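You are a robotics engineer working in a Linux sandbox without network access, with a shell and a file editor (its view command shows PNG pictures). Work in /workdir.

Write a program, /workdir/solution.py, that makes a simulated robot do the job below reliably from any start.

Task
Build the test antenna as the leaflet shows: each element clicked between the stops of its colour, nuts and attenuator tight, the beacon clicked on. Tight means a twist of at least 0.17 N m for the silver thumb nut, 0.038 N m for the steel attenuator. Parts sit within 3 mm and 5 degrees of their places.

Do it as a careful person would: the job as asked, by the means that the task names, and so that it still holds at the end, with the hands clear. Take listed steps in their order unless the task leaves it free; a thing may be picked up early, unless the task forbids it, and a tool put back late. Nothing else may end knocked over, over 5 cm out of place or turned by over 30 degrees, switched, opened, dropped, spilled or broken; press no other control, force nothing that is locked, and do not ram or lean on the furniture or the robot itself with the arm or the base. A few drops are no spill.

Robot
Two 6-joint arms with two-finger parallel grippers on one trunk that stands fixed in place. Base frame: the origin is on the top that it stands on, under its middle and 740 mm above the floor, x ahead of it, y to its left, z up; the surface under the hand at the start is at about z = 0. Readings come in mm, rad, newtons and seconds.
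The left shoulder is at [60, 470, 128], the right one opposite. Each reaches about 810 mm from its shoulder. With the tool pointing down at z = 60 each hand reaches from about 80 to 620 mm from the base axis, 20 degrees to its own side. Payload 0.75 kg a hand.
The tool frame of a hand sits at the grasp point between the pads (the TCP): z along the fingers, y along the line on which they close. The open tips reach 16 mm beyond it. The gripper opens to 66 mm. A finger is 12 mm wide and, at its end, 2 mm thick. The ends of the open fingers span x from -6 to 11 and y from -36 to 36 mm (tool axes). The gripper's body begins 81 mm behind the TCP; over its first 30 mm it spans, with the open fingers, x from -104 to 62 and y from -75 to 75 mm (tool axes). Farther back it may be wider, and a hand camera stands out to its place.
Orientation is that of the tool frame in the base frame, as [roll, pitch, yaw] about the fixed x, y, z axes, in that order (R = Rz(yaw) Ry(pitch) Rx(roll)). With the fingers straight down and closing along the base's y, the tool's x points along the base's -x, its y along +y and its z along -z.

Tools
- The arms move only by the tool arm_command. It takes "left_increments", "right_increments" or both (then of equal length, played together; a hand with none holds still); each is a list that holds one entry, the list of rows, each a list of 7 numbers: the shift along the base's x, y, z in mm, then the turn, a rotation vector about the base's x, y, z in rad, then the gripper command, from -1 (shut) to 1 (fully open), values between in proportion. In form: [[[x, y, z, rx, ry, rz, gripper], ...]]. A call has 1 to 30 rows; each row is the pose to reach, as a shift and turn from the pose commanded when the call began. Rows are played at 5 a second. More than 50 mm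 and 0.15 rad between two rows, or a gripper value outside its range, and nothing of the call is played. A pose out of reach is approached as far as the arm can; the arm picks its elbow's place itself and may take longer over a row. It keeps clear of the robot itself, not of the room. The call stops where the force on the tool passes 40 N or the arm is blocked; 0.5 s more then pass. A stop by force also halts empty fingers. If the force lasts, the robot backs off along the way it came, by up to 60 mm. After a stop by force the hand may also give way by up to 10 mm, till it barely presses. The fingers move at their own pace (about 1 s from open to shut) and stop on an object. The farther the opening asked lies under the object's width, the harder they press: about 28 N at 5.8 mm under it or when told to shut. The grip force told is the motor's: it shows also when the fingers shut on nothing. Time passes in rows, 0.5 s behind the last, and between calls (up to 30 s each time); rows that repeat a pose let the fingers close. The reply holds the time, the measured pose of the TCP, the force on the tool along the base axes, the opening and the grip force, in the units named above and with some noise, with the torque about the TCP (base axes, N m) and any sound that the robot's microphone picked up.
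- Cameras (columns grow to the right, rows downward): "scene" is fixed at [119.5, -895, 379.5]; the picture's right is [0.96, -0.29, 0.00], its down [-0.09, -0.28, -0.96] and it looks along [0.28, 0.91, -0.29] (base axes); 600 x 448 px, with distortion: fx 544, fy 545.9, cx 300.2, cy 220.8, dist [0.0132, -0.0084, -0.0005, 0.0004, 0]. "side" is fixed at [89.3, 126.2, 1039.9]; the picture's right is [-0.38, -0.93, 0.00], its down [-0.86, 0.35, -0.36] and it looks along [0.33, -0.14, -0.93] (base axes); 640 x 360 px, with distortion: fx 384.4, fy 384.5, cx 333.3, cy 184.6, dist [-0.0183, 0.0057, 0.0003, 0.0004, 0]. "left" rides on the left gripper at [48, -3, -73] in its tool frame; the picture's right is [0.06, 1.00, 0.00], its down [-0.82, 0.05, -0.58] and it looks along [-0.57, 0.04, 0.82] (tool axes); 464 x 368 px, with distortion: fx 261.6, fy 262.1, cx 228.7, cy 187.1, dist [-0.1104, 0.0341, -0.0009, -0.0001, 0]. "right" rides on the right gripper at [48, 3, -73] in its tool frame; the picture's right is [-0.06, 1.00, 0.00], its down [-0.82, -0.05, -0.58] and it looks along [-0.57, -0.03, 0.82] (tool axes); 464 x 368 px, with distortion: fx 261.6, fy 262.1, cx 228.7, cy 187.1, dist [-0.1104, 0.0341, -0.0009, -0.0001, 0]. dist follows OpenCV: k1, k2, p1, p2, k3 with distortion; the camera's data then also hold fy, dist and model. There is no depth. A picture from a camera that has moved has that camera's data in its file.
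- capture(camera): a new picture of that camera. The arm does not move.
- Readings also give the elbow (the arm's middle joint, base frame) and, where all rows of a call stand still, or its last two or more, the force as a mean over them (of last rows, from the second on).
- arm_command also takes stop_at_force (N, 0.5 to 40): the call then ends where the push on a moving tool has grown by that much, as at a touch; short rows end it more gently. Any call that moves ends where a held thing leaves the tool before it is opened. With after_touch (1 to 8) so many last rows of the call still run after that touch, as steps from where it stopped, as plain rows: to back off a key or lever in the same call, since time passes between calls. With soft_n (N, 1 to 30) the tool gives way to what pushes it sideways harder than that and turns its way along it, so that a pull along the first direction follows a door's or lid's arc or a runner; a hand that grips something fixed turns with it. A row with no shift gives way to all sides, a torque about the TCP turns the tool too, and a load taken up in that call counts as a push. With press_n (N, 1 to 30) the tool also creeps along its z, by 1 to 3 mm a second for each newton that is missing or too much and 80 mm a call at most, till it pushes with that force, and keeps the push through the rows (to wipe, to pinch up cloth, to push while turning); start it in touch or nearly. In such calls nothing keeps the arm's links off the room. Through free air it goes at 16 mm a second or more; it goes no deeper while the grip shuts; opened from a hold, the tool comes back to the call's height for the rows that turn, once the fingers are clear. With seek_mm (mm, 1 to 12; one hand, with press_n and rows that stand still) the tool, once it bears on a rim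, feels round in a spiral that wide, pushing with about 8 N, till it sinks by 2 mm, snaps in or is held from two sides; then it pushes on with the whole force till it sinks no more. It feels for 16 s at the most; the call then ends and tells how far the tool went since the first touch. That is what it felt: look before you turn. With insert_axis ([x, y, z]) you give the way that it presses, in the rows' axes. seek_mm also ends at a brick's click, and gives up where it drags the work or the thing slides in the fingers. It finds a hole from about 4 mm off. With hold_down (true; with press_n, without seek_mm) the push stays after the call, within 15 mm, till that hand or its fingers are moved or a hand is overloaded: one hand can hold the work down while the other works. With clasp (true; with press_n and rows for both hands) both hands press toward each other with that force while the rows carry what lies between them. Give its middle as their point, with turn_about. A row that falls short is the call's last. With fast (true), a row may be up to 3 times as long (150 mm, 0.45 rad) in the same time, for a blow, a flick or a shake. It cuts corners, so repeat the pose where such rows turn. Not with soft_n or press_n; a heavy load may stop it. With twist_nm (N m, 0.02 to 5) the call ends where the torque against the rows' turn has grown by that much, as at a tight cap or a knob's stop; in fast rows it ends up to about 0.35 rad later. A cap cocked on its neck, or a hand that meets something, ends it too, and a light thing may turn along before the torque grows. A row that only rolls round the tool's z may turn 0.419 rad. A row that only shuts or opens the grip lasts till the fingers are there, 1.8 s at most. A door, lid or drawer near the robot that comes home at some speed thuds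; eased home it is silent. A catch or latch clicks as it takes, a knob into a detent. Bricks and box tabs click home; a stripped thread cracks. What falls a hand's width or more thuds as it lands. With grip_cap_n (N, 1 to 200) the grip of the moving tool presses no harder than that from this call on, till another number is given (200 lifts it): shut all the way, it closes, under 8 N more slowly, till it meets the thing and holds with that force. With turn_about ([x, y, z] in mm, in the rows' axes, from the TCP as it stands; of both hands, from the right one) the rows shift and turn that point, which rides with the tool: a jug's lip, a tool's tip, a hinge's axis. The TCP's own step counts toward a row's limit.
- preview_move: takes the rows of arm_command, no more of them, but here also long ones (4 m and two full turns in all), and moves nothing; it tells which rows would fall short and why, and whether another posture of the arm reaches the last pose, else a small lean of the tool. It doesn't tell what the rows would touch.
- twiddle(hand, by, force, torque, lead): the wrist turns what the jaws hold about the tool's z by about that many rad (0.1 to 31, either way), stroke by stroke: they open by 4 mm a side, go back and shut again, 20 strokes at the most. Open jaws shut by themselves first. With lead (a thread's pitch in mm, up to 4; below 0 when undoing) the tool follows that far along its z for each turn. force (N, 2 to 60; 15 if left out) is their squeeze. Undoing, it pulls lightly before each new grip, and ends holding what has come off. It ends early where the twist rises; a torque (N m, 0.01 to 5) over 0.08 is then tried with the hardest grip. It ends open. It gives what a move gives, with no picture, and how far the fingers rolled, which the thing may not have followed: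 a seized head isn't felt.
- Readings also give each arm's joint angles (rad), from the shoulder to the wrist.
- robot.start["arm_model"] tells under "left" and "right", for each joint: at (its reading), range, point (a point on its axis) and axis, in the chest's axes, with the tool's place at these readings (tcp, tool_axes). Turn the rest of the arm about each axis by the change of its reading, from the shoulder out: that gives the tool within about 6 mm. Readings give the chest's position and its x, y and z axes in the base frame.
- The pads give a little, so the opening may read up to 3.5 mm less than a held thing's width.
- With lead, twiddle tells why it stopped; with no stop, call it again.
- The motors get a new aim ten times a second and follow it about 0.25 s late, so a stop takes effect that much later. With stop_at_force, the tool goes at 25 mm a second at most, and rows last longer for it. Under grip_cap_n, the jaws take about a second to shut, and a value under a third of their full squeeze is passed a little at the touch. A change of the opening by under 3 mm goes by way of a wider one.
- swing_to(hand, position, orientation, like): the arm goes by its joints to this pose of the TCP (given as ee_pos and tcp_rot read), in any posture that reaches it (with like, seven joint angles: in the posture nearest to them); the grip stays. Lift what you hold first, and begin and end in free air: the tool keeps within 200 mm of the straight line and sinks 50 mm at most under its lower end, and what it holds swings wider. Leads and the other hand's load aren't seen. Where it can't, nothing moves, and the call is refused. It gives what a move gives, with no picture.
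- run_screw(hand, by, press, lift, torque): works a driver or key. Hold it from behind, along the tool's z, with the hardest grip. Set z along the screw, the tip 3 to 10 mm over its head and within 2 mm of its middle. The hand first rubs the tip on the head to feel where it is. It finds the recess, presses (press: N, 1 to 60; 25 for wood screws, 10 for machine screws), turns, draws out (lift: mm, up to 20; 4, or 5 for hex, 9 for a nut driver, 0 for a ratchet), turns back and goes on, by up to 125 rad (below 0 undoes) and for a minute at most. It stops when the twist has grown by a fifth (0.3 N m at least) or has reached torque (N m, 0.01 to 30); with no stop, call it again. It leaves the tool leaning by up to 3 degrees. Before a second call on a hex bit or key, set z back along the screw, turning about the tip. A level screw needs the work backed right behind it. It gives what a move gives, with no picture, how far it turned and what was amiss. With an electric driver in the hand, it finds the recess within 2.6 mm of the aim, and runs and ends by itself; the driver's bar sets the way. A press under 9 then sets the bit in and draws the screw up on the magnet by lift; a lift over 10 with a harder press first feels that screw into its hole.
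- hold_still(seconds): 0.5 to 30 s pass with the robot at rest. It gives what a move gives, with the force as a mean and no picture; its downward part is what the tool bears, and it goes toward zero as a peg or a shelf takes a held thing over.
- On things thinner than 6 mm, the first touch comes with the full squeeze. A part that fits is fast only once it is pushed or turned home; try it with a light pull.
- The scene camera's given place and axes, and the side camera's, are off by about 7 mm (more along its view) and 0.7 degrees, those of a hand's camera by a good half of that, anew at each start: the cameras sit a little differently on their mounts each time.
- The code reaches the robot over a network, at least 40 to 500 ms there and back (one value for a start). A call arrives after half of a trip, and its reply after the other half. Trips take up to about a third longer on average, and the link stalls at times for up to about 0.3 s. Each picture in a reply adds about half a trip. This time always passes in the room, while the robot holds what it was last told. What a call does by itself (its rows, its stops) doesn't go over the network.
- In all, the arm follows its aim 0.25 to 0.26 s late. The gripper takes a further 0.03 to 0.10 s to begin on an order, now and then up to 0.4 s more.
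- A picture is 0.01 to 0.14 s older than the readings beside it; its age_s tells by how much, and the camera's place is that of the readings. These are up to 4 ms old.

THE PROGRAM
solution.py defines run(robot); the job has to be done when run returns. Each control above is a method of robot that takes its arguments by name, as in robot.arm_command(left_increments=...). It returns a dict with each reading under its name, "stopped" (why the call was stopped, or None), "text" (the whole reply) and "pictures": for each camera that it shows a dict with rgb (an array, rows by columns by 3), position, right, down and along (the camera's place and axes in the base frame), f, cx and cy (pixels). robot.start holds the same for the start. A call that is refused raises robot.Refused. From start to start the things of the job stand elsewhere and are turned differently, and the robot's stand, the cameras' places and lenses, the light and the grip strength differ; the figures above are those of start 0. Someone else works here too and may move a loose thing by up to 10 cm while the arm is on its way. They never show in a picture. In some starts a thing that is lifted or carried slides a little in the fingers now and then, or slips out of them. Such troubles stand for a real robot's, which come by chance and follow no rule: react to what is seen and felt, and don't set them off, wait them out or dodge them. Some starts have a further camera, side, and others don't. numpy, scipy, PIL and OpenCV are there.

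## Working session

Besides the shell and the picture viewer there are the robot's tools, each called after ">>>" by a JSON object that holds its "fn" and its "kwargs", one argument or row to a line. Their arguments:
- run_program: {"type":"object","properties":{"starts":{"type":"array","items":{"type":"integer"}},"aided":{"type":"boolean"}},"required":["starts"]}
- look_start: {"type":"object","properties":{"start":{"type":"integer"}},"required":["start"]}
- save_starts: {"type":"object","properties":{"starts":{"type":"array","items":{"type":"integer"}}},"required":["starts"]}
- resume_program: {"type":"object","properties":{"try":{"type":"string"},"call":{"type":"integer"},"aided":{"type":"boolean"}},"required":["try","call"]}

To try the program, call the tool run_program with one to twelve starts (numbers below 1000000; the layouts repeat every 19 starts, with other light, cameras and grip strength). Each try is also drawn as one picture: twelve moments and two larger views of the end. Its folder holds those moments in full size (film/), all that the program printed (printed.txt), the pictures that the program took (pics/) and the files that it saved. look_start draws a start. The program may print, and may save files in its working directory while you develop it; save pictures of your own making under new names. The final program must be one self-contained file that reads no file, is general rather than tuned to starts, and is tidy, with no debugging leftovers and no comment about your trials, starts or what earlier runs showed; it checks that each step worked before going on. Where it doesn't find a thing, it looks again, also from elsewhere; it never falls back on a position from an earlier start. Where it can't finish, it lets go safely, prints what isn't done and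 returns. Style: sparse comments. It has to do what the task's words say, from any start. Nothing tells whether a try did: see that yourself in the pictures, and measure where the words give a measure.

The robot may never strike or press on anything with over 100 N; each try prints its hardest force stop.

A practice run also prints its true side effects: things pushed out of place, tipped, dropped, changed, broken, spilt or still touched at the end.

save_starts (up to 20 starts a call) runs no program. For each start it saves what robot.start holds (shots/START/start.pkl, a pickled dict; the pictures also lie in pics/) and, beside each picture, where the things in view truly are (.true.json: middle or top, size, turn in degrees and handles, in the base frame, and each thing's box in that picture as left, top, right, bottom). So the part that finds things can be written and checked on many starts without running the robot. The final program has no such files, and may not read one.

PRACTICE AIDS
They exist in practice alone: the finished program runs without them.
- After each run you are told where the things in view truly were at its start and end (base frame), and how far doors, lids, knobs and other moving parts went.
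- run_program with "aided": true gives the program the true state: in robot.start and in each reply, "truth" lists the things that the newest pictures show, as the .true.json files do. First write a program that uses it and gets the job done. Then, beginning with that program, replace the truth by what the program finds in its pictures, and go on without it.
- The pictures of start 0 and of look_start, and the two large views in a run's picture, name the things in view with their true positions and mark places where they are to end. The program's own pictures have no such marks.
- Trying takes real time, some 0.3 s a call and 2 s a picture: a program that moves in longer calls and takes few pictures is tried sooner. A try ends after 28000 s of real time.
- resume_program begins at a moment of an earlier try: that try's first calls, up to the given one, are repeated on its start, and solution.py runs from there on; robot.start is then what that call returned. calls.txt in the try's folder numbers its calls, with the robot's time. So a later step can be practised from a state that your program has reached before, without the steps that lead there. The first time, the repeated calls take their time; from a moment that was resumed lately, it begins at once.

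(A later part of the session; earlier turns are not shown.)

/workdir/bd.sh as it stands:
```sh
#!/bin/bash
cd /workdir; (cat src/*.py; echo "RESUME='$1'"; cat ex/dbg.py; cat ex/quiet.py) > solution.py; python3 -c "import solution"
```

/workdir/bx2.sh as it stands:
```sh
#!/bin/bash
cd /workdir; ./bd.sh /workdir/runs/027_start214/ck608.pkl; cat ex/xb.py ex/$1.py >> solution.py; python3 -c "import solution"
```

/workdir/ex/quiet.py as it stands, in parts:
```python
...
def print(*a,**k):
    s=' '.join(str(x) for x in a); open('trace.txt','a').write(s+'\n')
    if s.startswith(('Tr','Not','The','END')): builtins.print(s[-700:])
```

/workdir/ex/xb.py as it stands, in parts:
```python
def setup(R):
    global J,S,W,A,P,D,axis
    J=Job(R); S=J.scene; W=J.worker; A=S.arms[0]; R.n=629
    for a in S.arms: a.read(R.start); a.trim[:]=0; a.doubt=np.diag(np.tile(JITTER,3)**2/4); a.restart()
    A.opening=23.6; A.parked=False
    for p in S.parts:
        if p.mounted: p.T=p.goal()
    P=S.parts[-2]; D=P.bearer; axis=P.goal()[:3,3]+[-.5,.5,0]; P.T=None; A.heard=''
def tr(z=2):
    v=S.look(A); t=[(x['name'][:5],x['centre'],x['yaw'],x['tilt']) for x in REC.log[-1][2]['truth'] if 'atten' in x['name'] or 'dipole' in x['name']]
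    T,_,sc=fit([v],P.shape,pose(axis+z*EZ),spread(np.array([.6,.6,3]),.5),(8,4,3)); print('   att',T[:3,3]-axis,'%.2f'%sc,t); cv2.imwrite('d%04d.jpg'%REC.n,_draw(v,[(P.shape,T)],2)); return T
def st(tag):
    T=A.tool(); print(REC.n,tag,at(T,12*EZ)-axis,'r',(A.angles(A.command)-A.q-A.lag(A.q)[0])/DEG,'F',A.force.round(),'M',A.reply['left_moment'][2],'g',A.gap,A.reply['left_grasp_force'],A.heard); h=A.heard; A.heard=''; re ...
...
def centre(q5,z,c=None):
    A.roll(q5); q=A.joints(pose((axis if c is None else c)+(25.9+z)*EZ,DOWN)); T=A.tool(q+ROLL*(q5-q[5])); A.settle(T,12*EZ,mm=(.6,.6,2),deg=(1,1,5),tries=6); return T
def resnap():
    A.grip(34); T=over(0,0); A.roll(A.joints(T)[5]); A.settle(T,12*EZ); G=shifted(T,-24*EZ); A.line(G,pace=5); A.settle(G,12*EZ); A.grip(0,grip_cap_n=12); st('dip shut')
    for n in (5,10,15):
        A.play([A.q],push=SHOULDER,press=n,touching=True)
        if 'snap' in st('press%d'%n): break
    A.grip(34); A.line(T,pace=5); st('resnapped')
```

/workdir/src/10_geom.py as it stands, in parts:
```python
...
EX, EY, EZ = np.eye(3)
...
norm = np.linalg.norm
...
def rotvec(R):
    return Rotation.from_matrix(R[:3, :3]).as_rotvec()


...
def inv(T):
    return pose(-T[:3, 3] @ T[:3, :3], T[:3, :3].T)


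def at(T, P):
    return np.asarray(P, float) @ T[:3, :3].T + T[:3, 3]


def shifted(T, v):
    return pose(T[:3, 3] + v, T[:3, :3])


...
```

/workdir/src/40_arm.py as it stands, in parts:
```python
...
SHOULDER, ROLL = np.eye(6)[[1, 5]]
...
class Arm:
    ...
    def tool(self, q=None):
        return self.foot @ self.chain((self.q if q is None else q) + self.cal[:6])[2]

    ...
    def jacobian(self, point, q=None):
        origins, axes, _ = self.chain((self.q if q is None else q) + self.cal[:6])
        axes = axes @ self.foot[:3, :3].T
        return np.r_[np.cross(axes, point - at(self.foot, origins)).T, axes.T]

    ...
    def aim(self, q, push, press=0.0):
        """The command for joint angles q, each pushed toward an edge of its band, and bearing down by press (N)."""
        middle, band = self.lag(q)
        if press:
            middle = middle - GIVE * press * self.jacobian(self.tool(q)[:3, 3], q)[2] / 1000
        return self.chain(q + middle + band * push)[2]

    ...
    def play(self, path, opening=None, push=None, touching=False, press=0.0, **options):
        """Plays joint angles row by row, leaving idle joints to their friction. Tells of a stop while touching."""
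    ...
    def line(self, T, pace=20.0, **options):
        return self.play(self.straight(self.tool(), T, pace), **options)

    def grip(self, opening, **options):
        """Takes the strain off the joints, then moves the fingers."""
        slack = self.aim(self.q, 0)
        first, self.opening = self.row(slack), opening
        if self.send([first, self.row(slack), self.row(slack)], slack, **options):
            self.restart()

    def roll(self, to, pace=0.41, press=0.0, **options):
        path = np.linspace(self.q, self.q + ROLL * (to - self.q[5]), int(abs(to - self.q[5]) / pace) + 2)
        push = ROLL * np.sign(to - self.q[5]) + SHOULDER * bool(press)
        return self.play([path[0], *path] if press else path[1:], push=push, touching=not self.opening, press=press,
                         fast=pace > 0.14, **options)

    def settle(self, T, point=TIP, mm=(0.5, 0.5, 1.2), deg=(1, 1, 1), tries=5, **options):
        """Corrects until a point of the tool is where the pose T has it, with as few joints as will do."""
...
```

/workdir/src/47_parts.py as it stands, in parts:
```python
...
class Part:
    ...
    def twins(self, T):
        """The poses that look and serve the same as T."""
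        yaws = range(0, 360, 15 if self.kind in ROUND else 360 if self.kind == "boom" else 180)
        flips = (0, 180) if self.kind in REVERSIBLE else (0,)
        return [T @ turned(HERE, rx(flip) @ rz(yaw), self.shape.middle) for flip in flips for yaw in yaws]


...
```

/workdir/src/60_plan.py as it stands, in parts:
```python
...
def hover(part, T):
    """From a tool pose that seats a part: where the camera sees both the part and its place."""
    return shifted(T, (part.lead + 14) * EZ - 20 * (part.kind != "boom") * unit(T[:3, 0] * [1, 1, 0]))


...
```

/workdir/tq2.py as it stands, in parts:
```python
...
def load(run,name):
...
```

```bash
cd /workdir; cat runs/034*/trace.txt | cut -c1-170 | head -70; cat ex/x6.py; echo; cat ex/x5.py
```

```text
641 shut1 [ 0.8  0.2 11.6] r [ 0.1  0.   0.   0.2 -0.2 -0. ] F [-0.  2.  0.] M -0.01 g 14.0 1.5 
642 lifted [ 0.8  0.2 12.7] r [-0.  -1.7  0.2  0.  -0.2 -0. ] F [-1.  0. -6.] M -0.01 g 14.1 2.0 
647 shut3 [ 1.   0.1 12.8] r [-0.  -0.1  0.1  0.2  0.1 -0. ] F [-1.  1. -0.] M -0.06 g 13.5 4.0 
648 lifted [ 1.2 -0.  13.9] r [-0.  -1.7  0.1  0.1 -0.1 -0. ] F [ 7. -9.  0.] M -0.01 g 13.9 4.1 
653 shut6 [ 0.5  0.1 11.9] r [ 0.   0.  -0.   0.1  0.2  0. ] F [ 0.  1. -1.] M -0.01 g 13.5 7.8 
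654 lifted [ 0.4  0.2 12.3] r [-0.  -1.7  0.   0.  -0.1 -0. ] F [ 5. -5. -4.] M 0.02 g 13.6 8.0 
657 shut10 [ 1.   0.2 14.1] r [ 0.1  0.   0.1 -0.  -0.1  0.1] F [-1.  1.  0.] M -0.01 g 13.6 9.2 
   HEARD 658 pop
658 lifted [ 1.8 -0.8 17.6] r [-0.  -1.5  0.2  0.1  0.1 -0. ] F [ 3. -6. -2.] M 0.01 g 13.6 9.6 pop
668 dip shut [ -0.1   0.2 -10.1] r [-0.  -0.   0.1  0.  -0.1 -0. ] F [ 2. -2.  0.] M 0.02 g 21.4 9.3 
669 press5 [ -0.1   0.2 -10.3] r [-0.   1.5  0.2  0.   0.  -0. ] F [-4.  5.  7.] M -0.01 g 21.4 10.5 snap
671 resnapped [ 0.3 -1.3 12.6] r [-0.1 -1.4 -0.2  0.   0.2  0.1] F [-1.  1. -6.] M 0.0 g 34.3 0.1 
   HEARD 676 pop
678 pressed 12 [0. 1. 0.] [-0.2 -0.3 12.8] r [-0.   2.1  0.5 -0.   0.   0. ] F [-0.  1. 10.] M 0.04 g 12.7 31.9 pop
685 dip shut [ -0.2  -0.3 -11.2] r [-0.  -0.   0.1  0.1 -0.1 -0. ] F [-1.  0.  0.] M 0.0 g 21.6 9.7 
686 press5 [ -0.1   0.1 -12.7] r [ 0.   1.5 -0.   0.   0.2  0. ] F [-2.  4.  5.] M 0.0 g 21.7 10.1 snap
688 resnapped [ 0.  -0.  13.7] r [-0.  -1.3 -0.3  0.   0.  -0.3] F [-0. -0. -5.] M 0.01 g 33.7 0.0 
692 pressed 3 [0. 1. 0.] [ 0.5  0.2 13.6] r [ 0.   1.5  0.1 -0.1 -0.   0. ] F [-4.  4.  4.] M 0.0 g 12.8 33.3 
693 push [ 0.5  0.2 13.6] r [-0.1  1.2  0.6  0.  -0.2 -0.1] F [-3.  6.  4.] M -0.02 g 12.8 32.9 
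694 push [ 0.5  0.2 13.6] r [-0.2  1.   0.9  0.  -0.4 -0.2] F [ 3. -4. 11.] M 0.0 g 12.8 32.5 
695 push [ 0.5  0.2 13.6] r [-0.3  0.8  1.2  0.  -0.5 -0.3] F [ 4. -7. 11.] M -0.02 g 12.8 33.1 
696 push [ 0.5  0.2 13.6] r [-0.4  0.6  1.4  0.  -0.5 -0.4] F [ 7. -9. 14.] M 0.01 g 12.8 33.0 
697 push [ 0.4  0.3 13.5] r [-0.4  0.7  1.4 -0.1 -0.2 -0.2] F [  8. -12.  14.] M 0.07 g 12.8 33.0 
698 push [ 0.4  0.3 13.5] r [-0.5  0.5  1.6 -0.2 -0.2 -0.1] F [  9. -12.  14.] M 0.05 g 12.8 32.9 
699 push [ 0.3  0.4 13.5] r [-0.5  0.5  1.7 -0.2 -0.1 -0.1] F [ 10. -16.  13.] M 0.01 g 12.8 33.1 
   HEARD 700 pop
700 push [-0.4  1.4 13.1] r [-0.6  0.4  1.7 -0.2 -0.2 -0.2] F [  8. -13.  12.] M 0.01 g 12.8 33.2 pop
709 dip shut [  0.6   0.3 -11. ] r [-0.   0.1 -0.1  0.1  0.1 -0. ] F [ 6. -6.  5.] M -0.01 g 21.6 9.8 snap
710 press5 [  0.7   0.4 -11.1] r [ 0.   1.6  0.2 -0.   0.   0. ] F [ 1. -1. 10.] M 0.0 g 21.7 10.1 
711 press10 [  0.7   0.4 -11.1] r [-0.   2.   0.4 -0.   0.   0. ] F [-2.  4.  9.] M -0.02 g 21.7 9.6 
712 press15 [  0.7   0.4 -11.2] r [-0.   2.3  0.7 -0.   0.   0. ] F [ 2. -2. 16.] M -0.01 g 21.7 9.8 
714 resnapped [ 0.1  0.1 11.9] r [ 0.2 -1.2 -0.8 -0.2  0.7  0.3] F [ 0.  0. -6.] M 0.04 g 33.5 0.1 
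718 pressed 3 [1. 0. 0.] [ 0.9  0.1 12.5] r [-0.   1.4  0.1  0.   0.  -0. ] F [-2.  6.  4.] M -0.03 g 12.5 32.9 
719 push [ 0.9  0.1 12.5] r [-0.1  1.6 -0.1 -0.   0.  -0.1] F [-7.  8.  2.] M 0.03 g 12.5 33.2 
720 push [ 0.9  0.1 12.6] r [-0.2  1.5 -0.  -0.  -0.2 -0.2] F [-9. 10.  2.] M 0.02 g 12.5 33.2 
721 push [ 1.   0.2 12.6] r [-0.3  1.5 -0.  -0.  -0.4 -0.2] F [-11.  11.   2.] M 0.0 g 12.5 32.8 
722 push [ 1.1  0.2 12.5] r [-0.4  1.7 -0.2 -0.1 -0.4 -0.2] F [-11.  10.   2.] M 0.02 g 12.5 33.2 
723 push [ 1.3  0.1 12.6] r [-0.4  1.5  0.1 -0.2 -0.9 -0.1] F [-14.  14.   3.] M 0.0 g 12.5 32.9 
724 push [ 1.6  0.1 12.6] r [-0.5  1.6 -0.1 -0.2 -0.9 -0.2] F [-12.  11.   3.] M -0.01 g 12.5 33.4 
725 push [ 1.8  0.1 12.7] r [-0.6  1.7 -0.3 -0.2 -0.8 -0.2] F [-14.  14.   2.] M 0.0 g 12.5 33.3 
726 push [ 2.9 -0.1 12.8] r [-0.6  1.7 -0.3 -0.2 -0.8 -0.2] F [-16.  14.   3.] M 0.01 g 12.5 33.3 
727 push [ 3.9 -0.2 12.9] r [-0.6  1.8 -0.3 -0.2 -0.8 -0.2] F [-14.  15.   3.] M 0.01 g 12.5 33.0 
728 push [ 4.8 -0.  12.9] r [-0.6  1.8 -0.3 -0.3 -0.9 -0.2] F [-15.  14.   3.] M 0.04 g 12.5 33.4 
729 push [ 5.7 -0.2 13.2] r [-0.6  1.8 -0.3 -0.3 -0.9 -0.2] F [-15.  14.   3.] M 0.06 g 12.4 33.3 
730 push [ 6.7 -0.  13.4] r [-0.7  1.9 -0.4 -0.3 -0.9 -0.2] F [-15.  14.   5.] M 0.0 g 12.4 32.8 
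740 pressed 12 [1. 0. 0.] [ 0.4 -0.3 12.7] r [-0.   2.1  0.5 -0.   0.   0. ] F [-2.  3. 12.] M -0.02 g 12.7 33.0 
741 push [ 0.4 -0.3 12.7] r [-0.1  2.3  0.2 -0.   0.1 -0.1] F [-5.  6. 11.] M -0.01 g 12.7 33.1 
742 push [ 0.4 -0.3 12.7] r [-0.2  2.4  0.  -0.   0.2 -0.1] F [-7.  8. 10.] M 0.01 g 12.7 33.1 
743 push [ 0.5 -0.3 12.7] r [-0.3  2.5 -0.2 -0.1  0.2 -0.2] F [-10.  10.  10.] M -0.02 g 12.7 32.8 
744 push [ 0.6 -0.3 12.7] r [-0.4  2.7 -0.4 -0.1  0.3 -0.1] F [-9.  8. 10.] M 0.02 g 12.7 32.8 
745 push [ 0.5 -0.3 12.8] r [-0.5  2.7 -0.5 -0.2  0.2 -0.1] F [-12.  11.   9.] M 0.0 g 12.7 32.8 
746 push [ 0.6 -0.3 12.8] r [-0.5  2.8 -0.6 -0.3  0.1 -0.1] F [-12.  11.   9.] M 0.03 g 12.7 32.8 
747 push [ 0.8 -0.2 12.8] r [-0.6  2.8 -0.6 -0.3 -0.1 -0. ] F [-14.  12.  10.] M 0.02 g 12.7 32.7 
748 push [ 1.1 -0.2 12.9] r [-0.6  2.8 -0.5 -0.5 -0.3 -0. ] F [-15.  13.   9.] M 0.05 g 12.7 33.0 
   HEARD 749 pop
749 push [ 4.3 -1.  12.2] r [-0.5  2.5 -0.2 -0.5 -0.2  0. ] F [-10.   9.  10.] M -0.01 g 12.7 33.8 pop
760 dip shut [-0.1  0.2 -9.4] r [-0.  0. -0.  0.  0. -0.] F [ 3. -4.  1.] M 0.02 g 21.3 10.1 
761 press5 [-0.1  0.2 -9.8] r [-0.   1.6  0.2  0.   0.1  0. ] F [ 0. -0.  6.] M -0.01 g 21.3 9.5 
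762 press10 [ -0.2  -0.3 -10.9] r [-0.   1.9  0.3 -0.1  0.3  0. ] F [-1.  1.  8.] M 0.03 g 21.3 9.6 snap
764 resnapped [-0.6  0.7 13.6] r [-0.1 -0.9 -1.   0.1  0.6 -0.2] F [ 0. -0. -6.] M -0.03 g 34.5 0.1 
END real 322 calls 764 t1313 cpu 2
def _run(R):
    setup(R); A.grip(34)
    for q in (-1.5,-2.7,.7): A.roll(q)
    def stroke(s,cap,press,pace=.41):
        centre(2.35*s,0); A.grip(0,grip_cap_n=cap); h=st('shut%d'%cap); A.roll(-2.35*s,pace,press); h+=st('turned %d'%s); A.grip(24)
        if 'pop' in h+A.heard: resnap()
    for s in (1,1,1,1,-1,-1,-1,1,1,1): stroke(s,3,5)
    tr()
    for k in range(2): stroke(1,2,5); tr()
    for cap in (6,10,15,24,200):
        centre(2.4,-1); tr(0); A.grip(0,grip_cap_n=2); A.play([A.q],push=SHOULDER,press=3,touching=True,grip_cap_n=cap); h=st('shut%d'%cap)
        for q in (2.3,2.2,2.1): A.roll(q,.05,6); h+=st('tight')
        A.grip(24)
        if 'pop' in h+A.heard: resnap()
    centre(2.4,0); tr(0)

def _run(R):
    setup(R); A.grip(34)
    for q in (0,-1.5,-2.7,-1,.7,2.4): A.roll(q); st('roll')
    for cap in (1,1,2,2,3,3,3,3,3,3):
        centre(2.4,0); A.grip(24); st('open'); tr(); A.grip(0,grip_cap_n=cap); st('shut%d'%cap); A.roll(-2.3); st('turned'); A.grip(24)
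    for cap in (8,12,17,24,200):
        centre(2.4,-1); A.grip(24); tr(0); A.grip(0,grip_cap_n=2); st('shut'); A.grip(0,grip_cap_n=cap); st('shut%d'%cap)
        for q in (2.2,2.0): A.roll(q,.05); st('tight')
        A.grip(24)
    centre(2.4,0); tr(0)
```

```bash
cd /workdir; cat runs/033*/trace.txt | cut -c1-170 | head -60; grep -n "" runs/027_start214/trace.txt | sed -n '/carry white/,+14p;/carry atten/,+22p' | cut -c1-170 | head -60
```

```text
637 shut3 [ 0.6 -0.2 14.1] r [ 0. -0.  0. -0. -0.  0.] F [ 0. -2. -0.] M 0.01 g 13.8 4.4 
638 turned 1 [0.8 0.3 9.3] r [-0.   1.1 -0.   0.1  0.2 -0.5] F [-2.  3.  2.] M -0.02 g 13.5 3.0 
643 shut3 [ 0.1 -0.4 15.4] r [-0.  0.  0.  0.  0. -0.] F [ 3. -4.  0.] M -0.01 g 13.1 3.1 
644 turned 1 [ 0.5  0.2 13.5] r [ 0.   1.4  0.1  0.1  0.1 -0.3] F [0. 1. 5.] M 0.04 g 13.6 3.5 
647 shut3 [ 0.3  0.1 13.3] r [ 0.1 -0.   0.  -0.   0.1  0.1] F [ 4. -4. -1.] M 0.01 g 13.0 5.8 
648 turned 1 [ 0.4  0.1 12.5] r [-0.   1.5  0.2  0.   0.1 -0.7] F [ 1. -1.  7.] M -0.04 g 13.0 5.5 
652 shut3 [ 0.4  0.1 13.4] r [ 0.  -0.   0.1  0.1  0.1 -0.1] F [ 5. -4.  0.] M -0.02 g 13.1 3.6 
653 turned 1 [ 0.1  0.5 10.1] r [ 0.1  1.4 -0.3 -0.3  0.4 -0.4] F [ 3. -4.  4.] M 0.04 g 13.5 2.5 
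659 shut3 [-0.4  0.5 12.7] r [-0.   0.1 -0.3  0.1  0.2 -0.1] F [ 3. -3. -0.] M 0.02 g 13.8 4.6 
660 turned -1 [ 0.5  0.9 11.2] r [0.  1.4 0.1 0.2 0.2 0.8] F [-3.  4.  3.] M -0.02 g 13.9 3.8 
664 shut3 [ 0.7  0.2 16.2] r [ 0.1 -0.   0.1  0.  -0.1 -0. ] F [ 3. -3.  0.] M -0.02 g 13.6 4.0 
665 turned -1 [ 0.6  0.1 14. ] r [-0.   1.3  0.1 -0.   0.1  0.6] F [-2.  2.  5.] M 0.0 g 13.3 3.2 
669 shut3 [ 0.6  0.2 15.2] r [ 0.   0.   0.  -0.  -0.1  0. ] F [-1.  1.  0.] M 0.01 g 13.0 4.0 
670 turned -1 [ 0.4 -0.1 14.5] r [-0.   1.5  0.2 -0.1  0.1  0.7] F [ 2. -1.  6.] M -0.02 g 13.3 4.3 
673 shut3 [ 0.4 -0.1 15.1] r [ 0.  -0.   0.1 -0.  -0.1  0. ] F [ 2. -2.  1.] M -0.04 g 13.0 3.8 
674 turned 1 [ 0.9  0.2 14. ] r [ 0.1  1.4  0.2  0.   0.  -0.7] F [-1.  2.  2.] M 0.02 g 13.0 4.3 
683 shut3 [ 0.5 -0.6 15. ] r [-0.   0.   0.   0.1  0.  -0. ] F [-2.  0. -0.] M 0.05 g 13.4 3.9 
684 turned 1 [ 0.9  0.  13.4] r [ 0.   1.4  0.2  0.1 -0.  -0.8] F [-0.  2.  4.] M 0.03 g 13.5 3.9 
   HEARD 687 pop
687 shut3 [ 0.1 -0.8 14.6] r [ 0.  -0.   0.1 -0.1 -0.  -0.1] F [-2.  2.  0.] M -0.01 g 13.4 4.9 pop
688 turned 1 [ 0.2 -0.6 12. ] r [ 0.1  1.2  0.2 -0.1 -0.1 -0.3] F [-2.  4.  2.] M 0.01 g 13.4 2.5 
694 dip shut [  0.    0.2 -11. ] r [ 0.   0.  -0.  -0.1  0.   0. ] F [-4.  3.  1.] M 0.03 g 21.6 9.3 snap
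695 press5 [ -0.1   0.2 -11.2] r [-0.   1.6  0.2  0.   0.  -0. ] F [-4.  4.  6.] M 0.02 g 21.6 9.4 
696 press10 [ -0.1   0.2 -11.3] r [-0.   1.9  0.4  0.   0.   0. ] F [-6.  7.  6.] M -0.01 g 21.6 9.9 
697 press15 [ -0.1   0.2 -11.4] r [ 0.   2.2  0.8 -0.  -0.2  0.1] F [-4.  5. 12.] M -0.04 g 21.6 9.7 
699 resnapped [-0.1  0.6 14.2] r [-0.  -1.3 -0.3  0.2 -0.1 -0.4] F [ 1. -0. -5.] M 0.0 g 33.4 0.0 
   att [-0.1  0.4  2.1] 0.78 [('white', [365.0, 93.0, 105.0], 88.0, 0)]
702 shut2 [ 0.6  0.6 15.4] r [ 0.1 -0.   0.1  0.1  0.  -0.2] F [ 1.  1. -0.] M 0.01 g 13.1 4.1 
   HEARD 703 pop
703 turned 1 [ 0.5  0.  10.7] r [-0.   1.2  0.  -0.   0.3 -0.8] F [ 2. -0.  2.] M -0.02 g 13.3 2.4 pop
715 dip shut [ 0.3  0.4 -9.8] r [ 0. -0. -0. -0.  0.  0.] F [ 6. -7.  2.] M 0.01 g 21.4 10.1 
716 press5 [ 0.4  0.2 -9.9] r [-0.   1.7  0.1  0.   0.2 -0. ] F [-1.  0.  8.] M 0.0 g 21.4 10.1 snap
718 resnapped [-0.   0.1 12.5] r [-0.  -1.4 -0.3  0.1 -0.   0.2] F [ 1.  0. -6.] M -0.03 g 34.4 0.2 
   att [-0.1  0.4  2.2] 0.80 [('white', [365.0, 93.0, 105.0], 90.0, 0)]
721 shut2 [ 0.6  0.2 13.1] r [ 0.   0.  -0.1  0.1  0.1 -0.1] F [ 4. -3.  0.] M -0.02 g 13.3 2.9 
722 turned 1 [-0.3  0.2  9.3] r [-0.   1.2  0.1 -0.1 -0.1 -0.9] F [-2.  2.  3.] M -0.02 g 13.8 2.9 
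   att [1.  0.1 2. ] 0.83 [('white', [365.0, 93.0, 105.0], 90.0, 0)]
   att [ 0.1 -0.   1.8] 0.82 [('white', [365.0, 93.0, 105.0], 90.0, 0)]
730 shut6 [ 0.1  0.1 14. ] r [ 0.   1.4  0.2 -0.1 -0.1  0. ] F [-0.  1.  5.] M 0.0 g 13.5 4.1 
731 tight [ 0.3  0.  13. ] r [-0.   1.6  0.2  0.   0.1 -0.3] F [-1.  1.  5.] M 0.01 g 13.4 3.9 
732 tight [ 0.4  0.3 11.5] r [ 0.   1.6  0.2  0.   0.1 -0.2] F [-1.  2.  3.] M 0.02 g 13.5 3.7 
733 tight [ 0.4  0.2 10.8] r [-0.   1.5  0.3  0.  -0.  -0.4] F [ 1. -1.  6.] M 0.04 g 13.6 3.6 
   att [ 0.1 -0.   1.6] 0.82 [('white', [365.0, 93.0, 105.0], 90.0, 0)]
738 shut10 [ 0.3  0.4 11.8] r [ 0.   1.5  0.1 -0.   0.1  0. ] F [ 3. -3.  8.] M 0.0 g 13.3 8.6 
739 tight [ 0.2  0.5 11.2] r [ 0.   1.6  0.3 -0.  -0.  -0.2] F [ 1. -1.  6.] M 0.03 g 13.2 7.5 
740 tight [ 0.3  0.6 10.8] r [ 0.   1.7  0.1 -0.   0.1 -0.6] F [ 1. -0.  8.] M 0.07 g 13.3 8.1 
741 tight [ 0.4  0.6 10.4] r [-0.   1.6  0.3  0.  -0.  -0.5] F [ 2. -0.  7.] M 0.07 g 13.1 8.8 
   att [ 0.2 -0.1  1.8] 0.83 [('white', [365.0, 93.0, 105.0], 90.0, 0)]
747 shut15 [ 0.4  0.  13.8] r [ 0.   1.4  0.2 -0.1 -0.   0. ] F [-4.  6.  4.] M 0.03 g 13.0 14.7 
748 tight [ 0.4 -0.1 13.5] r [ 0.   1.7  0.2 -0.1  0.1 -0.3] F [-1.  1.  8.] M 0.08 g 12.9 14.2 
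749 tight [ 0.3 -0.3 13.4] r [-0.   1.7  0.3 -0.   0.  -0.5] F [-0.  0.  7.] M 0.09 g 12.9 14.4 
750 tight [ 0.3 -0.3 13.2] r [-0.   1.7  0.2  0.   0.  -0.7] F [-2. -0.  8.] M 0.13 g 12.9 14.1 
   att [ 0.3 -0.2  1.9] 0.84 [('white', [365.0, 93.0, 105.0], 90.0, 0)]
755 shut24 [ 0.5 -0.6 13.4] r [ 0.   1.5 -0.  -0.   0.2  0. ] F [ 3. -6. 15.] M 0.0 g 13.1 17.8 
756 tight [ 0.3 -0.7 13.2] r [-0.   1.7  0.3 -0.1 -0.  -0.4] F [-0.  0.  7.] M 0.06 g 12.8 17.0 
757 tight [ 0.3 -0.7 13.1] r [ 0.   1.7  0.3 -0.   0.  -0.6] F [-3.  4.  6.] M 0.08 g 12.8 17.5 
758 tight [ 0.3 -0.8 13.1] r [ 0.   1.7  0.3 -0.  -0.  -0.7] F [-4.  5.  6.] M 0.13 g 12.8 17.4 
   att [ 0.6 -0.3  1.7] 0.82 [('white', [365.0, 93.0, 105.0], 90.0, 0)]
768 shut200 [ 0.6  0.2 14.1] r [ 0.   1.4  0.3 -0.  -0.1  0. ] F [-6.  8.  2.] M -0.03 g 12.4 32.7 
769 tight [ 0.7  0.1 13.9] r [-0.   1.7  0.2  0.   0.1 -0.5] F [ 1. -1.  9.] M 0.06 g 12.3 32.6 
115:339 t633 carry white True left p0 c0.4/0.7 o18 [497. 270.  18.] [366. 102. 103.]
116:  343 sight 0.85 0.2,-0.2,0.1 r -0.1,-0.1,0.2
117:  345 sight 0.86 0.3,-0.2,0.4 r -0.3,-0.2,-0.0
118:  350 grip 0.9,0.1,2.1 F 7,-3,0 M-0.01 q1.73 g 20.6 
119:  354 hold 0.87 -0.3,-0.1,0.2 r 0.7,0.1,0.0
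120:  354 aim 0.92 -0.5,0.3,1.5 r -0.2,-0.0,-0.1
121:  357 over 0.1,-0.1,12.8 F -7,9,-3 M-0.02 q-2.29 g 20.6 
122:  358 lower 4 -0.1,0.7,4.3 F 8,-10,0 M-0.01 q-2.29 g 20.6 
123:  359 lower 0 0.0,0.2,0.2 F 1,-1,8 M-0.02 q-2.29 g 20.6 snap
124:  360 lower -2 0.0,0.3,0.1 F -5,7,3 M-0.01 q-2.29 g 20.6 snap
125:  363 confirm 0.87 -0.4,0.4,1.4 r 0.3,-0.5,-0.1
126:363 t675 carry black False right p0 c0.5/0.4 o18 [ 177. -278.   23.] [145. -74.  23.]
127:  367 sight 0.74 0.4,0.0,0.5 r -0.1,0.3,-0.8
128:  369 sight 0.75 0.0,-0.0,0.6 r -0.3,0.5,-0.7
129:  372 grip -0.2,-0.0,-0.5 F -0,-3,1 M0.04 q0.91 g 13.3 
238:591 t1055 carry attenuator False left p24 c2.2/0.7 o18 [464.  33.  20.] [253.  51.  20.]
239:  594 sight 0.68 0.2,-1.0,0.2 r 0.0,0.0,-0.0
240:  596 sight 0.61 0.5,-0.5,0.7 r 0.1,-0.1,-0.0
241:  599 grip 0.8,-0.5,1.2 F 5,-4,2 M-0.00 q-1.50 g 12.3 snap
242:  603 hold 0.63 0.9,-0.1,-0.1 r -0.2,0.2,0.0
243:  605 down 0.4,0.5,0.6 F -0,-2,6 M-0.04 q1.74 g 12.2 snap
244:  608 sight 0.64 0.9,0.1,0.1 r 0.0,-0.0,0.0
245:608 t1091 carry attenuator True left p0 c0.5/0.7 o18 [256.  52.  18.] [366.  99. 128.]
246:  611 sight 0.69 -0.5,0.1,0.2 r -0.2,-0.2,-0.0
247:  613 sight 0.70 -0.1,-0.1,-0.0 r -0.2,0.1,-0.0
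248:  615 grip 0.1,-0.1,0.8 F -2,3,-0 M-0.01 q-1.82 g 12.4 snap
249:  619 hold 0.79 -0.0,0.0,-0.3 r -0.1,-0.6,0.0
250:  619 aim 0.84 -0.2,-0.2,1.1 r -0.1,-0.1,0.0
251:  625 over -0.9,0.5,10.3 F -8,10,-4 M0.00 q2.69 g 12.3 snap
252:  626 lower 1 -0.6,0.9,2.8 F 8,-11,4 M-0.03 q2.69 g 12.3 snap
253:  628 first 0.2,0.5,2.6 F -1,1,-0 M0.04 q1.53 g 12.3 
254:   HEARD 635 pop
255:  636 stroke 2.6 False 0.9,-0.6,-2.3 F 1,0,0 M-0.03 q-2.80 g 13.2 pop
256:Trouble: an element came off the boom
257:  642 in place 0.61 [365. 103. 122.] T1
258:  645 sight 0.67 0.2,-0.7,0.3 r -0.3,-0.2,-0.0
259:  649 grip 0.7,-0.4,-0.5 F 1,-1,0 M-0.02 q2.68 g 12.2 pop
260:  650 lower 1 0.5,-0.3,3.9 F 3,-3,5 M0.03 q2.68 g 12.2 pop
```

```bash
cd /workdir; for r in 027_start214 027_start226; do grep -E "first|stroke|carry nut True|carry atten|Troub|HEARD" runs/$r/trace.txt | cut -c1-110 | head -36; done; sed -n '/carry attenuator True/,+12p' runs/027_start226/trace.txt | cut -c1-120 | head -14; python3 - <<'E'
import pickle,glob,collections
c=collections.Counter()
for f in glob.glob('runs/0[23]*/log.pkl'):
    try:
        for n,k,r in pickle.load(open(f,'rb')):
            if r.get('heard'): c[(n,repr(r['heard']))]+=1
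    except Exception as e: pass
print(c)
E
```

```text
169 t338 carry nut True left p0 c2.3/0.8 o18 [309. 154.  12.] [366. 173.  98.]
  187 first -1.1,-1.7,7.3 F 7,-6,1 M-0.07 q-1.89 g 22.0 
  197 stroke 6.3 False -0.5,0.2,-0.6 F 2,-1,0 M0.00 q-2.79 g 22.7 
  204 stroke 5.4 False 0.4,-0.1,1.3 F 2,-1,0 M-0.02 q-2.79 g 22.8 
  214 stroke 4.6 False 0.4,-0.3,1.3 F 0,0,-1 M-0.03 q-2.79 g 22.9 
  222 stroke 3.7 False -0.2,0.1,-1.0 F 3,-5,4 M0.02 q-2.79 g 22.7 
  228 stroke 2.9 False 0.2,-0.1,0.4 F 2,-5,-0 M-0.01 q-2.79 g 22.9 
  235 stroke 2.0 False 0.5,0.1,0.9 F -0,0,0 M-0.07 q-2.79 g 23.3 
  245 stroke 1.2 True -1.9,-5.9,0.5 F 3,-5,2 M0.03 q2.09 g 22.1 
  254 stroke 1.2 True 0.3,-0.6,0.6 F 4,-3,3 M0.07 q0.45 g 23.9 
258 t488 carry nut True right p0 c1.0/1.5 o18 [ 304. -250.   12.] [ 368. -175.   98.]
  272 first 1.3,-0.7,6.6 F 6,6,1 M-0.02 q1.84 g 23.4 
  281 stroke 6.3 False -0.4,0.2,-0.8 F -3,-1,0 M-0.03 q2.79 g 23.1 
  289 stroke 5.4 False -0.6,0.0,-0.9 F -2,-2,1 M-0.01 q2.79 g 22.8 
  296 stroke 4.6 False -0.5,0.3,0.9 F -2,-0,0 M-0.08 q2.80 g 23.0 
  304 stroke 3.7 False -0.4,0.9,0.1 F 1,1,0 M-0.02 q2.80 g 22.8 
  311 stroke 2.9 False -1.0,-0.1,-0.2 F 0,-1,0 M-0.03 q2.80 g 22.8 
  321 stroke 2.0 False -0.6,0.2,-0.7 F -3,-3,0 M-0.04 q2.80 g 23.0 
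  328 stroke 1.2 True -1.4,-6.1,-0.2 F 1,2,1 M0.04 q-0.70 g 22.2 
  335 stroke 1.2 True 0.0,0.6,-0.4 F 4,4,5 M0.17 q-0.40 g 22.3 
Trouble: something is in the way of the fingers at the orange element
591 t1055 carry attenuator False left p24 c2.2/0.7 o18 [464.  33.  20.] [253.  51.  20.]
608 t1091 carry attenuator True left p0 c0.5/0.7 o18 [256.  52.  18.] [366.  99. 128.]
  628 first 0.2,0.5,2.6 F -1,1,-0 M0.04 q1.53 g 12.3 
   HEARD 635 pop
  636 stroke 2.6 False 0.9,-0.6,-2.3 F 1,0,0 M-0.03 q-2.80 g 13.2 pop
Trouble: an element came off the boom
  652 first -0.4,0.7,3.3 F -7,10,0 M0.04 q-1.80 g 12.2 
  662 stroke 3.3 False -0.4,-0.3,0.7 F -0,0,-0 M-0.03 q-2.79 g 13.4 
  672 stroke 2.5 False -0.1,0.5,0.4 F 2,-2,1 M-0.02 q-2.79 g 13.5 
Trouble: stopped in row 7 (left hand): the held thing left the tool; the commanded pose is now the measured on
Trouble: the attenuator is no longer where it was
Trouble: the attenuator is nowhere to be seen
Trouble: the attenuator is nowhere to be seen
  881 first -0.6,-0.3,2.1 F 6,-8,-1 M-0.20 q-1.76 g 12.5 
Trouble: stopped in row 7 (left hand): the held thing left the tool; the commanded pose is now the measured on
193 t341 carry nut True left p0 c0.9/0.8 o18 [294. 239.  12.] [366. 173.  98.]
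  210 first -0.2,0.8,6.3 F -6,8,-0 M-0.04 q-1.85 g 22.3 
  216 stroke 6.3 False -0.3,0.3,-2.3 F 3,-4,-0 M-0.06 q-2.80 g 22.9 
  223 stroke 5.4 False -0.9,0.6,-0.5 F -2,1,-0 M-0.02 q-2.79 g 22.8 
  233 stroke 4.6 False -0.3,0.4,-1.4 F -5,6,-1 M-0.03 q-2.79 g 23.2 
  239 stroke 3.7 False 0.0,0.2,-1.1 F 4,-5,-0 M-0.03 q-2.79 g 22.9 
  245 stroke 2.9 False -0.9,0.5,-1.9 F 2,-3,-0 M-0.02 q-2.79 g 22.9 
  253 stroke 2.0 False -0.4,0.1,-0.6 F 0,0,1 M-0.09 q-2.79 g 23.0 
  262 stroke 1.2 True -2.4,5.0,1.0 F -7,10,2 M-0.08 q0.40 g 1.2 
  271 stroke 1.2 True -0.3,-1.4,-0.4 F 1,-0,1 M0.04 q-0.12 g 22.5 
275 t479 carry nut True right p0 c0.9/1.5 o18 [ 304. -231.   12.] [ 368. -176.   98.]
  294 first 2.2,-2.5,4.9 F -10,-6,-0 M-0.08 q1.90 g 22.4 
  301 stroke 4.9 False 0.3,-0.3,-0.4 F -0,-0,0 M-0.00 q2.79 g 23.1 
  307 stroke 4.1 False -0.4,-0.8,1.6 F -2,-1,-1 M-0.07 q2.79 g 22.9 
Trouble: the fingers didn't shut on the nut as they should
  330 first 0.6,-1.0,2.3 F 6,4,0 M-0.01 q1.85 g 22.2 
  338 stroke 2.3 False -0.9,0.3,-0.3 F -3,-2,-0 M-0.04 q2.79 g 22.8 
  345 stroke 1.5 False -1.1,-0.1,1.0 F -1,-1,0 M-0.09 q2.79 g 22.7 
Trouble: the fingers didn't shut on the nut as they should
  367 first 0.7,-0.2,-0.1 F 8,4,-2 M-0.03 q1.88 g 22.6 
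  377 stroke -0.1 True -3.6,8.1,0.4 F 0,0,1 M0.02 q1.67 g 21.2 
  386 stroke -0.1 True 0.4,-1.2,-0.9 F 1,0,-0 M0.02 q0.16 g 22.5 
Trouble: the white element is no longer where it was
Trouble: something is in the way of the fingers at the blue element
628 t1065 carry attenuator False right p12 c1.1/0.5 o18 [433.  22.  19.] [251.  51.  19.]
647 t1103 carry attenuator True right p0 c0.5/1.0 o18 [253.  50.  18.] [368. 104. 128.]
   HEARD 666 pop
  668 first 1.4,-0.6,3.3 F 5,7,1 M-0.04 q1.79 g 12.8 
  678 stroke 3.3 False 0.0,-0.2,-3.0 F -7,-9,-2 M-0.00 q2.79 g 13.3 
Trouble: the fingers didn't shut on the attenuator as they should
  703 first 2.6,-1.1,2.6 F 8,10,2 M0.01 q1.79 g 12.6 
  713 stroke 2.6 False -0.8,-0.4,1.4 F 5,7,2 M-0.10 q2.80 g 13.2 
Trouble: stopped in row 7 (right hand): the held thing left the tool; the commanded pose is now the measured o
Trouble: something is in the way of the fingers at the attenuator
Trouble: the hand fell short of its aim
Trouble: the hand fell short of its aim
647 t1103 carry attenuator True right p0 c0.5/1.0 o18 [253.  50.  18.] [368. 104. 128.]
  650 sight 0.65 0.0,-0.0,0.0 r 0.1,-0.1,0.0
  652 sight 0.63 -0.2,-0.2,-0.1 r 0.1,0.1,0.0
  655 grip -0.3,-0.6,-0.1 F -0,0,-0 M-0.00 q-1.61 g 12.8 snap
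  658 hold 0.82 -0.0,0.0,-0.7 r -0.2,-0.2,-0.0
  658 aim 0.88 -0.1,0.5,0.3 r 0.0,-0.1,0.0
  664 over -0.2,-0.7,10.6 F -10,-14,-6 M-0.01 q-2.69 g 12.8 snap
  665 lower 1 -0.1,-0.2,6.0 F 9,13,3 M-0.04 q-2.68 g 12.8 snap
   HEARD 666 pop
  666 stir 1 0.5,0.0,4.6 F 2,3,-1 M0.02 q-2.69 g 12.8 snappop
  668 first 1.4,-0.6,3.3 F 5,7,1 M-0.04 q1.79 g 12.8 
  678 stroke 3.3 False 0.0,-0.2,-3.0 F -7,-9,-2 M-0.00 q2.79 g 13.3 
Trouble: the fingers didn't shut on the attenuator as they should
Counter({('arm_command', "'snap'"): 28, ('arm_command', "'pop'"): 17, ('arm_command', "'thud'"): 1})
```

```bash
cd /workdir; cat > ex/x8.py <<'E'
def _run(R):
    setup(R); A.grip(30)
    G=[g for g in P.grasps if g.mounts][0]
    centre(-1.5,1); A.grip(0,grip_cap_n=1); st('shut'); A.roll(2.6,.13); st('back'); A.grip(24); tr(3)
    def pick(q5):
        centre(q5,2.6); A.grip(0,grip_cap_n=2); A.grip(0,grip_cap_n=12); T0=A.tool(); h=st('shut12')
        A.play([A.q-SHOULDER*k/250 for k in range(1,7)],push=-SHOULDER,touching=True); h+=st('lifted'); A.grip(0,grip_cap_n=200)
        A.held,A.grasp,A.hold=P,G,inv(G.tool)
        return T0
    def aimed(T0):
        goal=min(P.twins(P.goal()),key=lambda t:norm(rotvec(t@G.tool@inv(T0)))); tool=goal@G.tool
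        for name,H in (('hover',hover(P,tool)),('close',shifted(tool,10*EZ))):
            A.line(H,pace=7); A.hold=inv(G.tool); seat=W.aim(A,goal)
            d=(seat@A.hold)[:3,3]-(T0@A.hold)[:3,3]; print('   AIM',name,d,'tool',d@T0[:3,:3],'hold',(A.hold-inv(G.tool))[:3,3])
    def peck(T0,d):
        T=shifted(T0,d); A.line(shifted(T,8*EZ),pace=5); A.settle(shifted(T,6.5*EZ),26*EZ,(.35,.35,1.5),tries=6); a=at(A.tool(),26*EZ)-at(T0,26*EZ)
        n=(a[2]+1.5)/ -A.jacobian(at(A.tool(),26*EZ))[2,1]
        A.play([A.q+SHOULDER*n*k/5 for k in range(1,6)],push=SHOULDER,touching=True); b=at(A.tool(),26*EZ)-at(T0,26*EZ)
        print(REC.n,'peck',a,'->',b,A.force.round(),A.heard)
        A.play([A.q-SHOULDER*k/250 for k in range(1,5)],push=-SHOULDER,touching=True)
        h=A.heard; A.heard=''; return h
    def put(T0):
        A.line(shifted(T0,8*EZ),pace=5); A.settle(shifted(T0,6.5*EZ),26*EZ,(.35,.35,1.5),tries=6); A.line(shifted(T0,-EZ),pace=2,touching=True); st('put'); A.held=None; A.grip(24); tr(3)
    T0=pick(2.6); aimed(T0)
    for d in ((0,0),(.7,0),(-.7,0),(0,.7),(0,-.7),(1.4,0),(-1.4,0),(0,1.4),(0,-1.4),(2.1,0),(-2.1,0),(0,2.1),(0,-2.1)):
        if 'pop' in peck(T0,np.r_[d,0]): put(T0); resnap(); T0=pick(2.6)
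    for q in (1,-.6,-2.2,2.6):
        put(T0)
        T0=pick(q); aimed(T0)
    put(T0)
E
./bx2.sh x8
```

```text
(no output)
```

>>> {"fn": "resume_program", "kwargs": {
  "try": "027_start214",
  "call": 629,
  "aided": true
}}

```text
start 214: the program ran to its end; ended at 1536 s after 301 calls; force stops 0; side effects: yg attenuator is still touched; picture: runs/035_start214/film.png
truly, at the start (base frame, mm): aluminium boom middle [273.0, -10.0, 24.0], turned -90.0 degrees; black post middle [626.0, 288.0, 23.0], turned -82.0 degrees; cream bush middle [472.0, 168.0, 14.0], turned -106.0 degrees; black post middle [466.0, -300.0, 31.0], turned 178.0 degrees; cream bush middle [150.0, -213.0, 6.0], turned 148.0 degrees; silver thumb nut middle [312.0, 144.0, 15.0], turned -1.0 degrees; silver thumb nut middle [305.0, -256.0, 15.0], turned 76.0 degrees; black reflector middle [177.0, -287.0, 16.0], turned -173.0 degrees; white dipole middle [499.0, 260.0, 20.0], turned -13.0 degrees; brown director middle [389.0, -351.0, 24.0], turned 36.0 degrees; red director middle [190.0, 338.0, 16.0], turned -171.0 degrees; orange director middle [496.0, -124.0, 16.0], turned -168.0 degrees; yellow director middle [185.0, 208.0, 16.0], turned -39.0 degrees; green director middle [166.0, -154.0, 16.0], turned 165.0 degrees; blue director middle [240.0, 293.0, 24.0], turned -106.0 degrees; purple director middle [182.0, 126.0, 16.0], turned 167.0 degrees
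truly, at the end (base frame, mm): aluminium boom middle [365.0, -9.0, 89.0], turned -90.0 degrees; black post middle [366.0, 166.0, 45.0], turned 8.0 degrees; cream bush middle [365.0, 166.0, 74.0], turned -169.0 degrees; black post middle [366.0, -185.0, 45.0], turned 55.0 degrees; cream bush middle [365.0, -186.0, 74.0], turned -138.0 degrees; silver thumb nut middle [365.0, 166.0, 102.0], turned 71.0 degrees; silver thumb nut middle [366.0, -186.0, 102.0], turned -180.0 degrees; black reflector middle [365.0, 129.0, 102.0], turned -91.0 degrees; white dipole middle [384.0, 97.0, 122.0], turned 97.0 degrees; brown director middle [365.0, 55.0, 102.0], turned 91.0 degrees; red director middle [365.0, 21.0, 102.0], turned 92.0 degrees; orange director middle [365.0, -13.0, 102.0], turned -89.0 degrees; yellow director middle [365.0, -47.0, 102.0], turned -89.0 degrees; green director middle [365.0, -81.0, 102.0], turned -90.0 degrees; blue director middle [365.0, -115.0, 102.0], turned 89.0 degrees; purple director middle [365.0, -149.0, 102.0], turned 88.0 degrees
Traceback (most recent call last):
  File "solution.py", line 1870, in run
    try: _run(REC)
         ~~~~^^^^^
  File "solution.py", line 1929, in _run
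    T0=pick(q); aimed(T0)
                ~~~~~^^^^
  File "solution.py", line 1913, in aimed
    A.line(H,pace=7); A.hold=inv(G.tool); seat=W.aim(A,goal)
                                               ~~~~~^^^^^^^^
  File "solution.py", line 1526, in aim
    raise Trouble(f"the {part.bearer.name} is not in its place")
<run_path>.Trouble: the white element is not in its place

END real 656 calls 930 t1536 cpu 5
```

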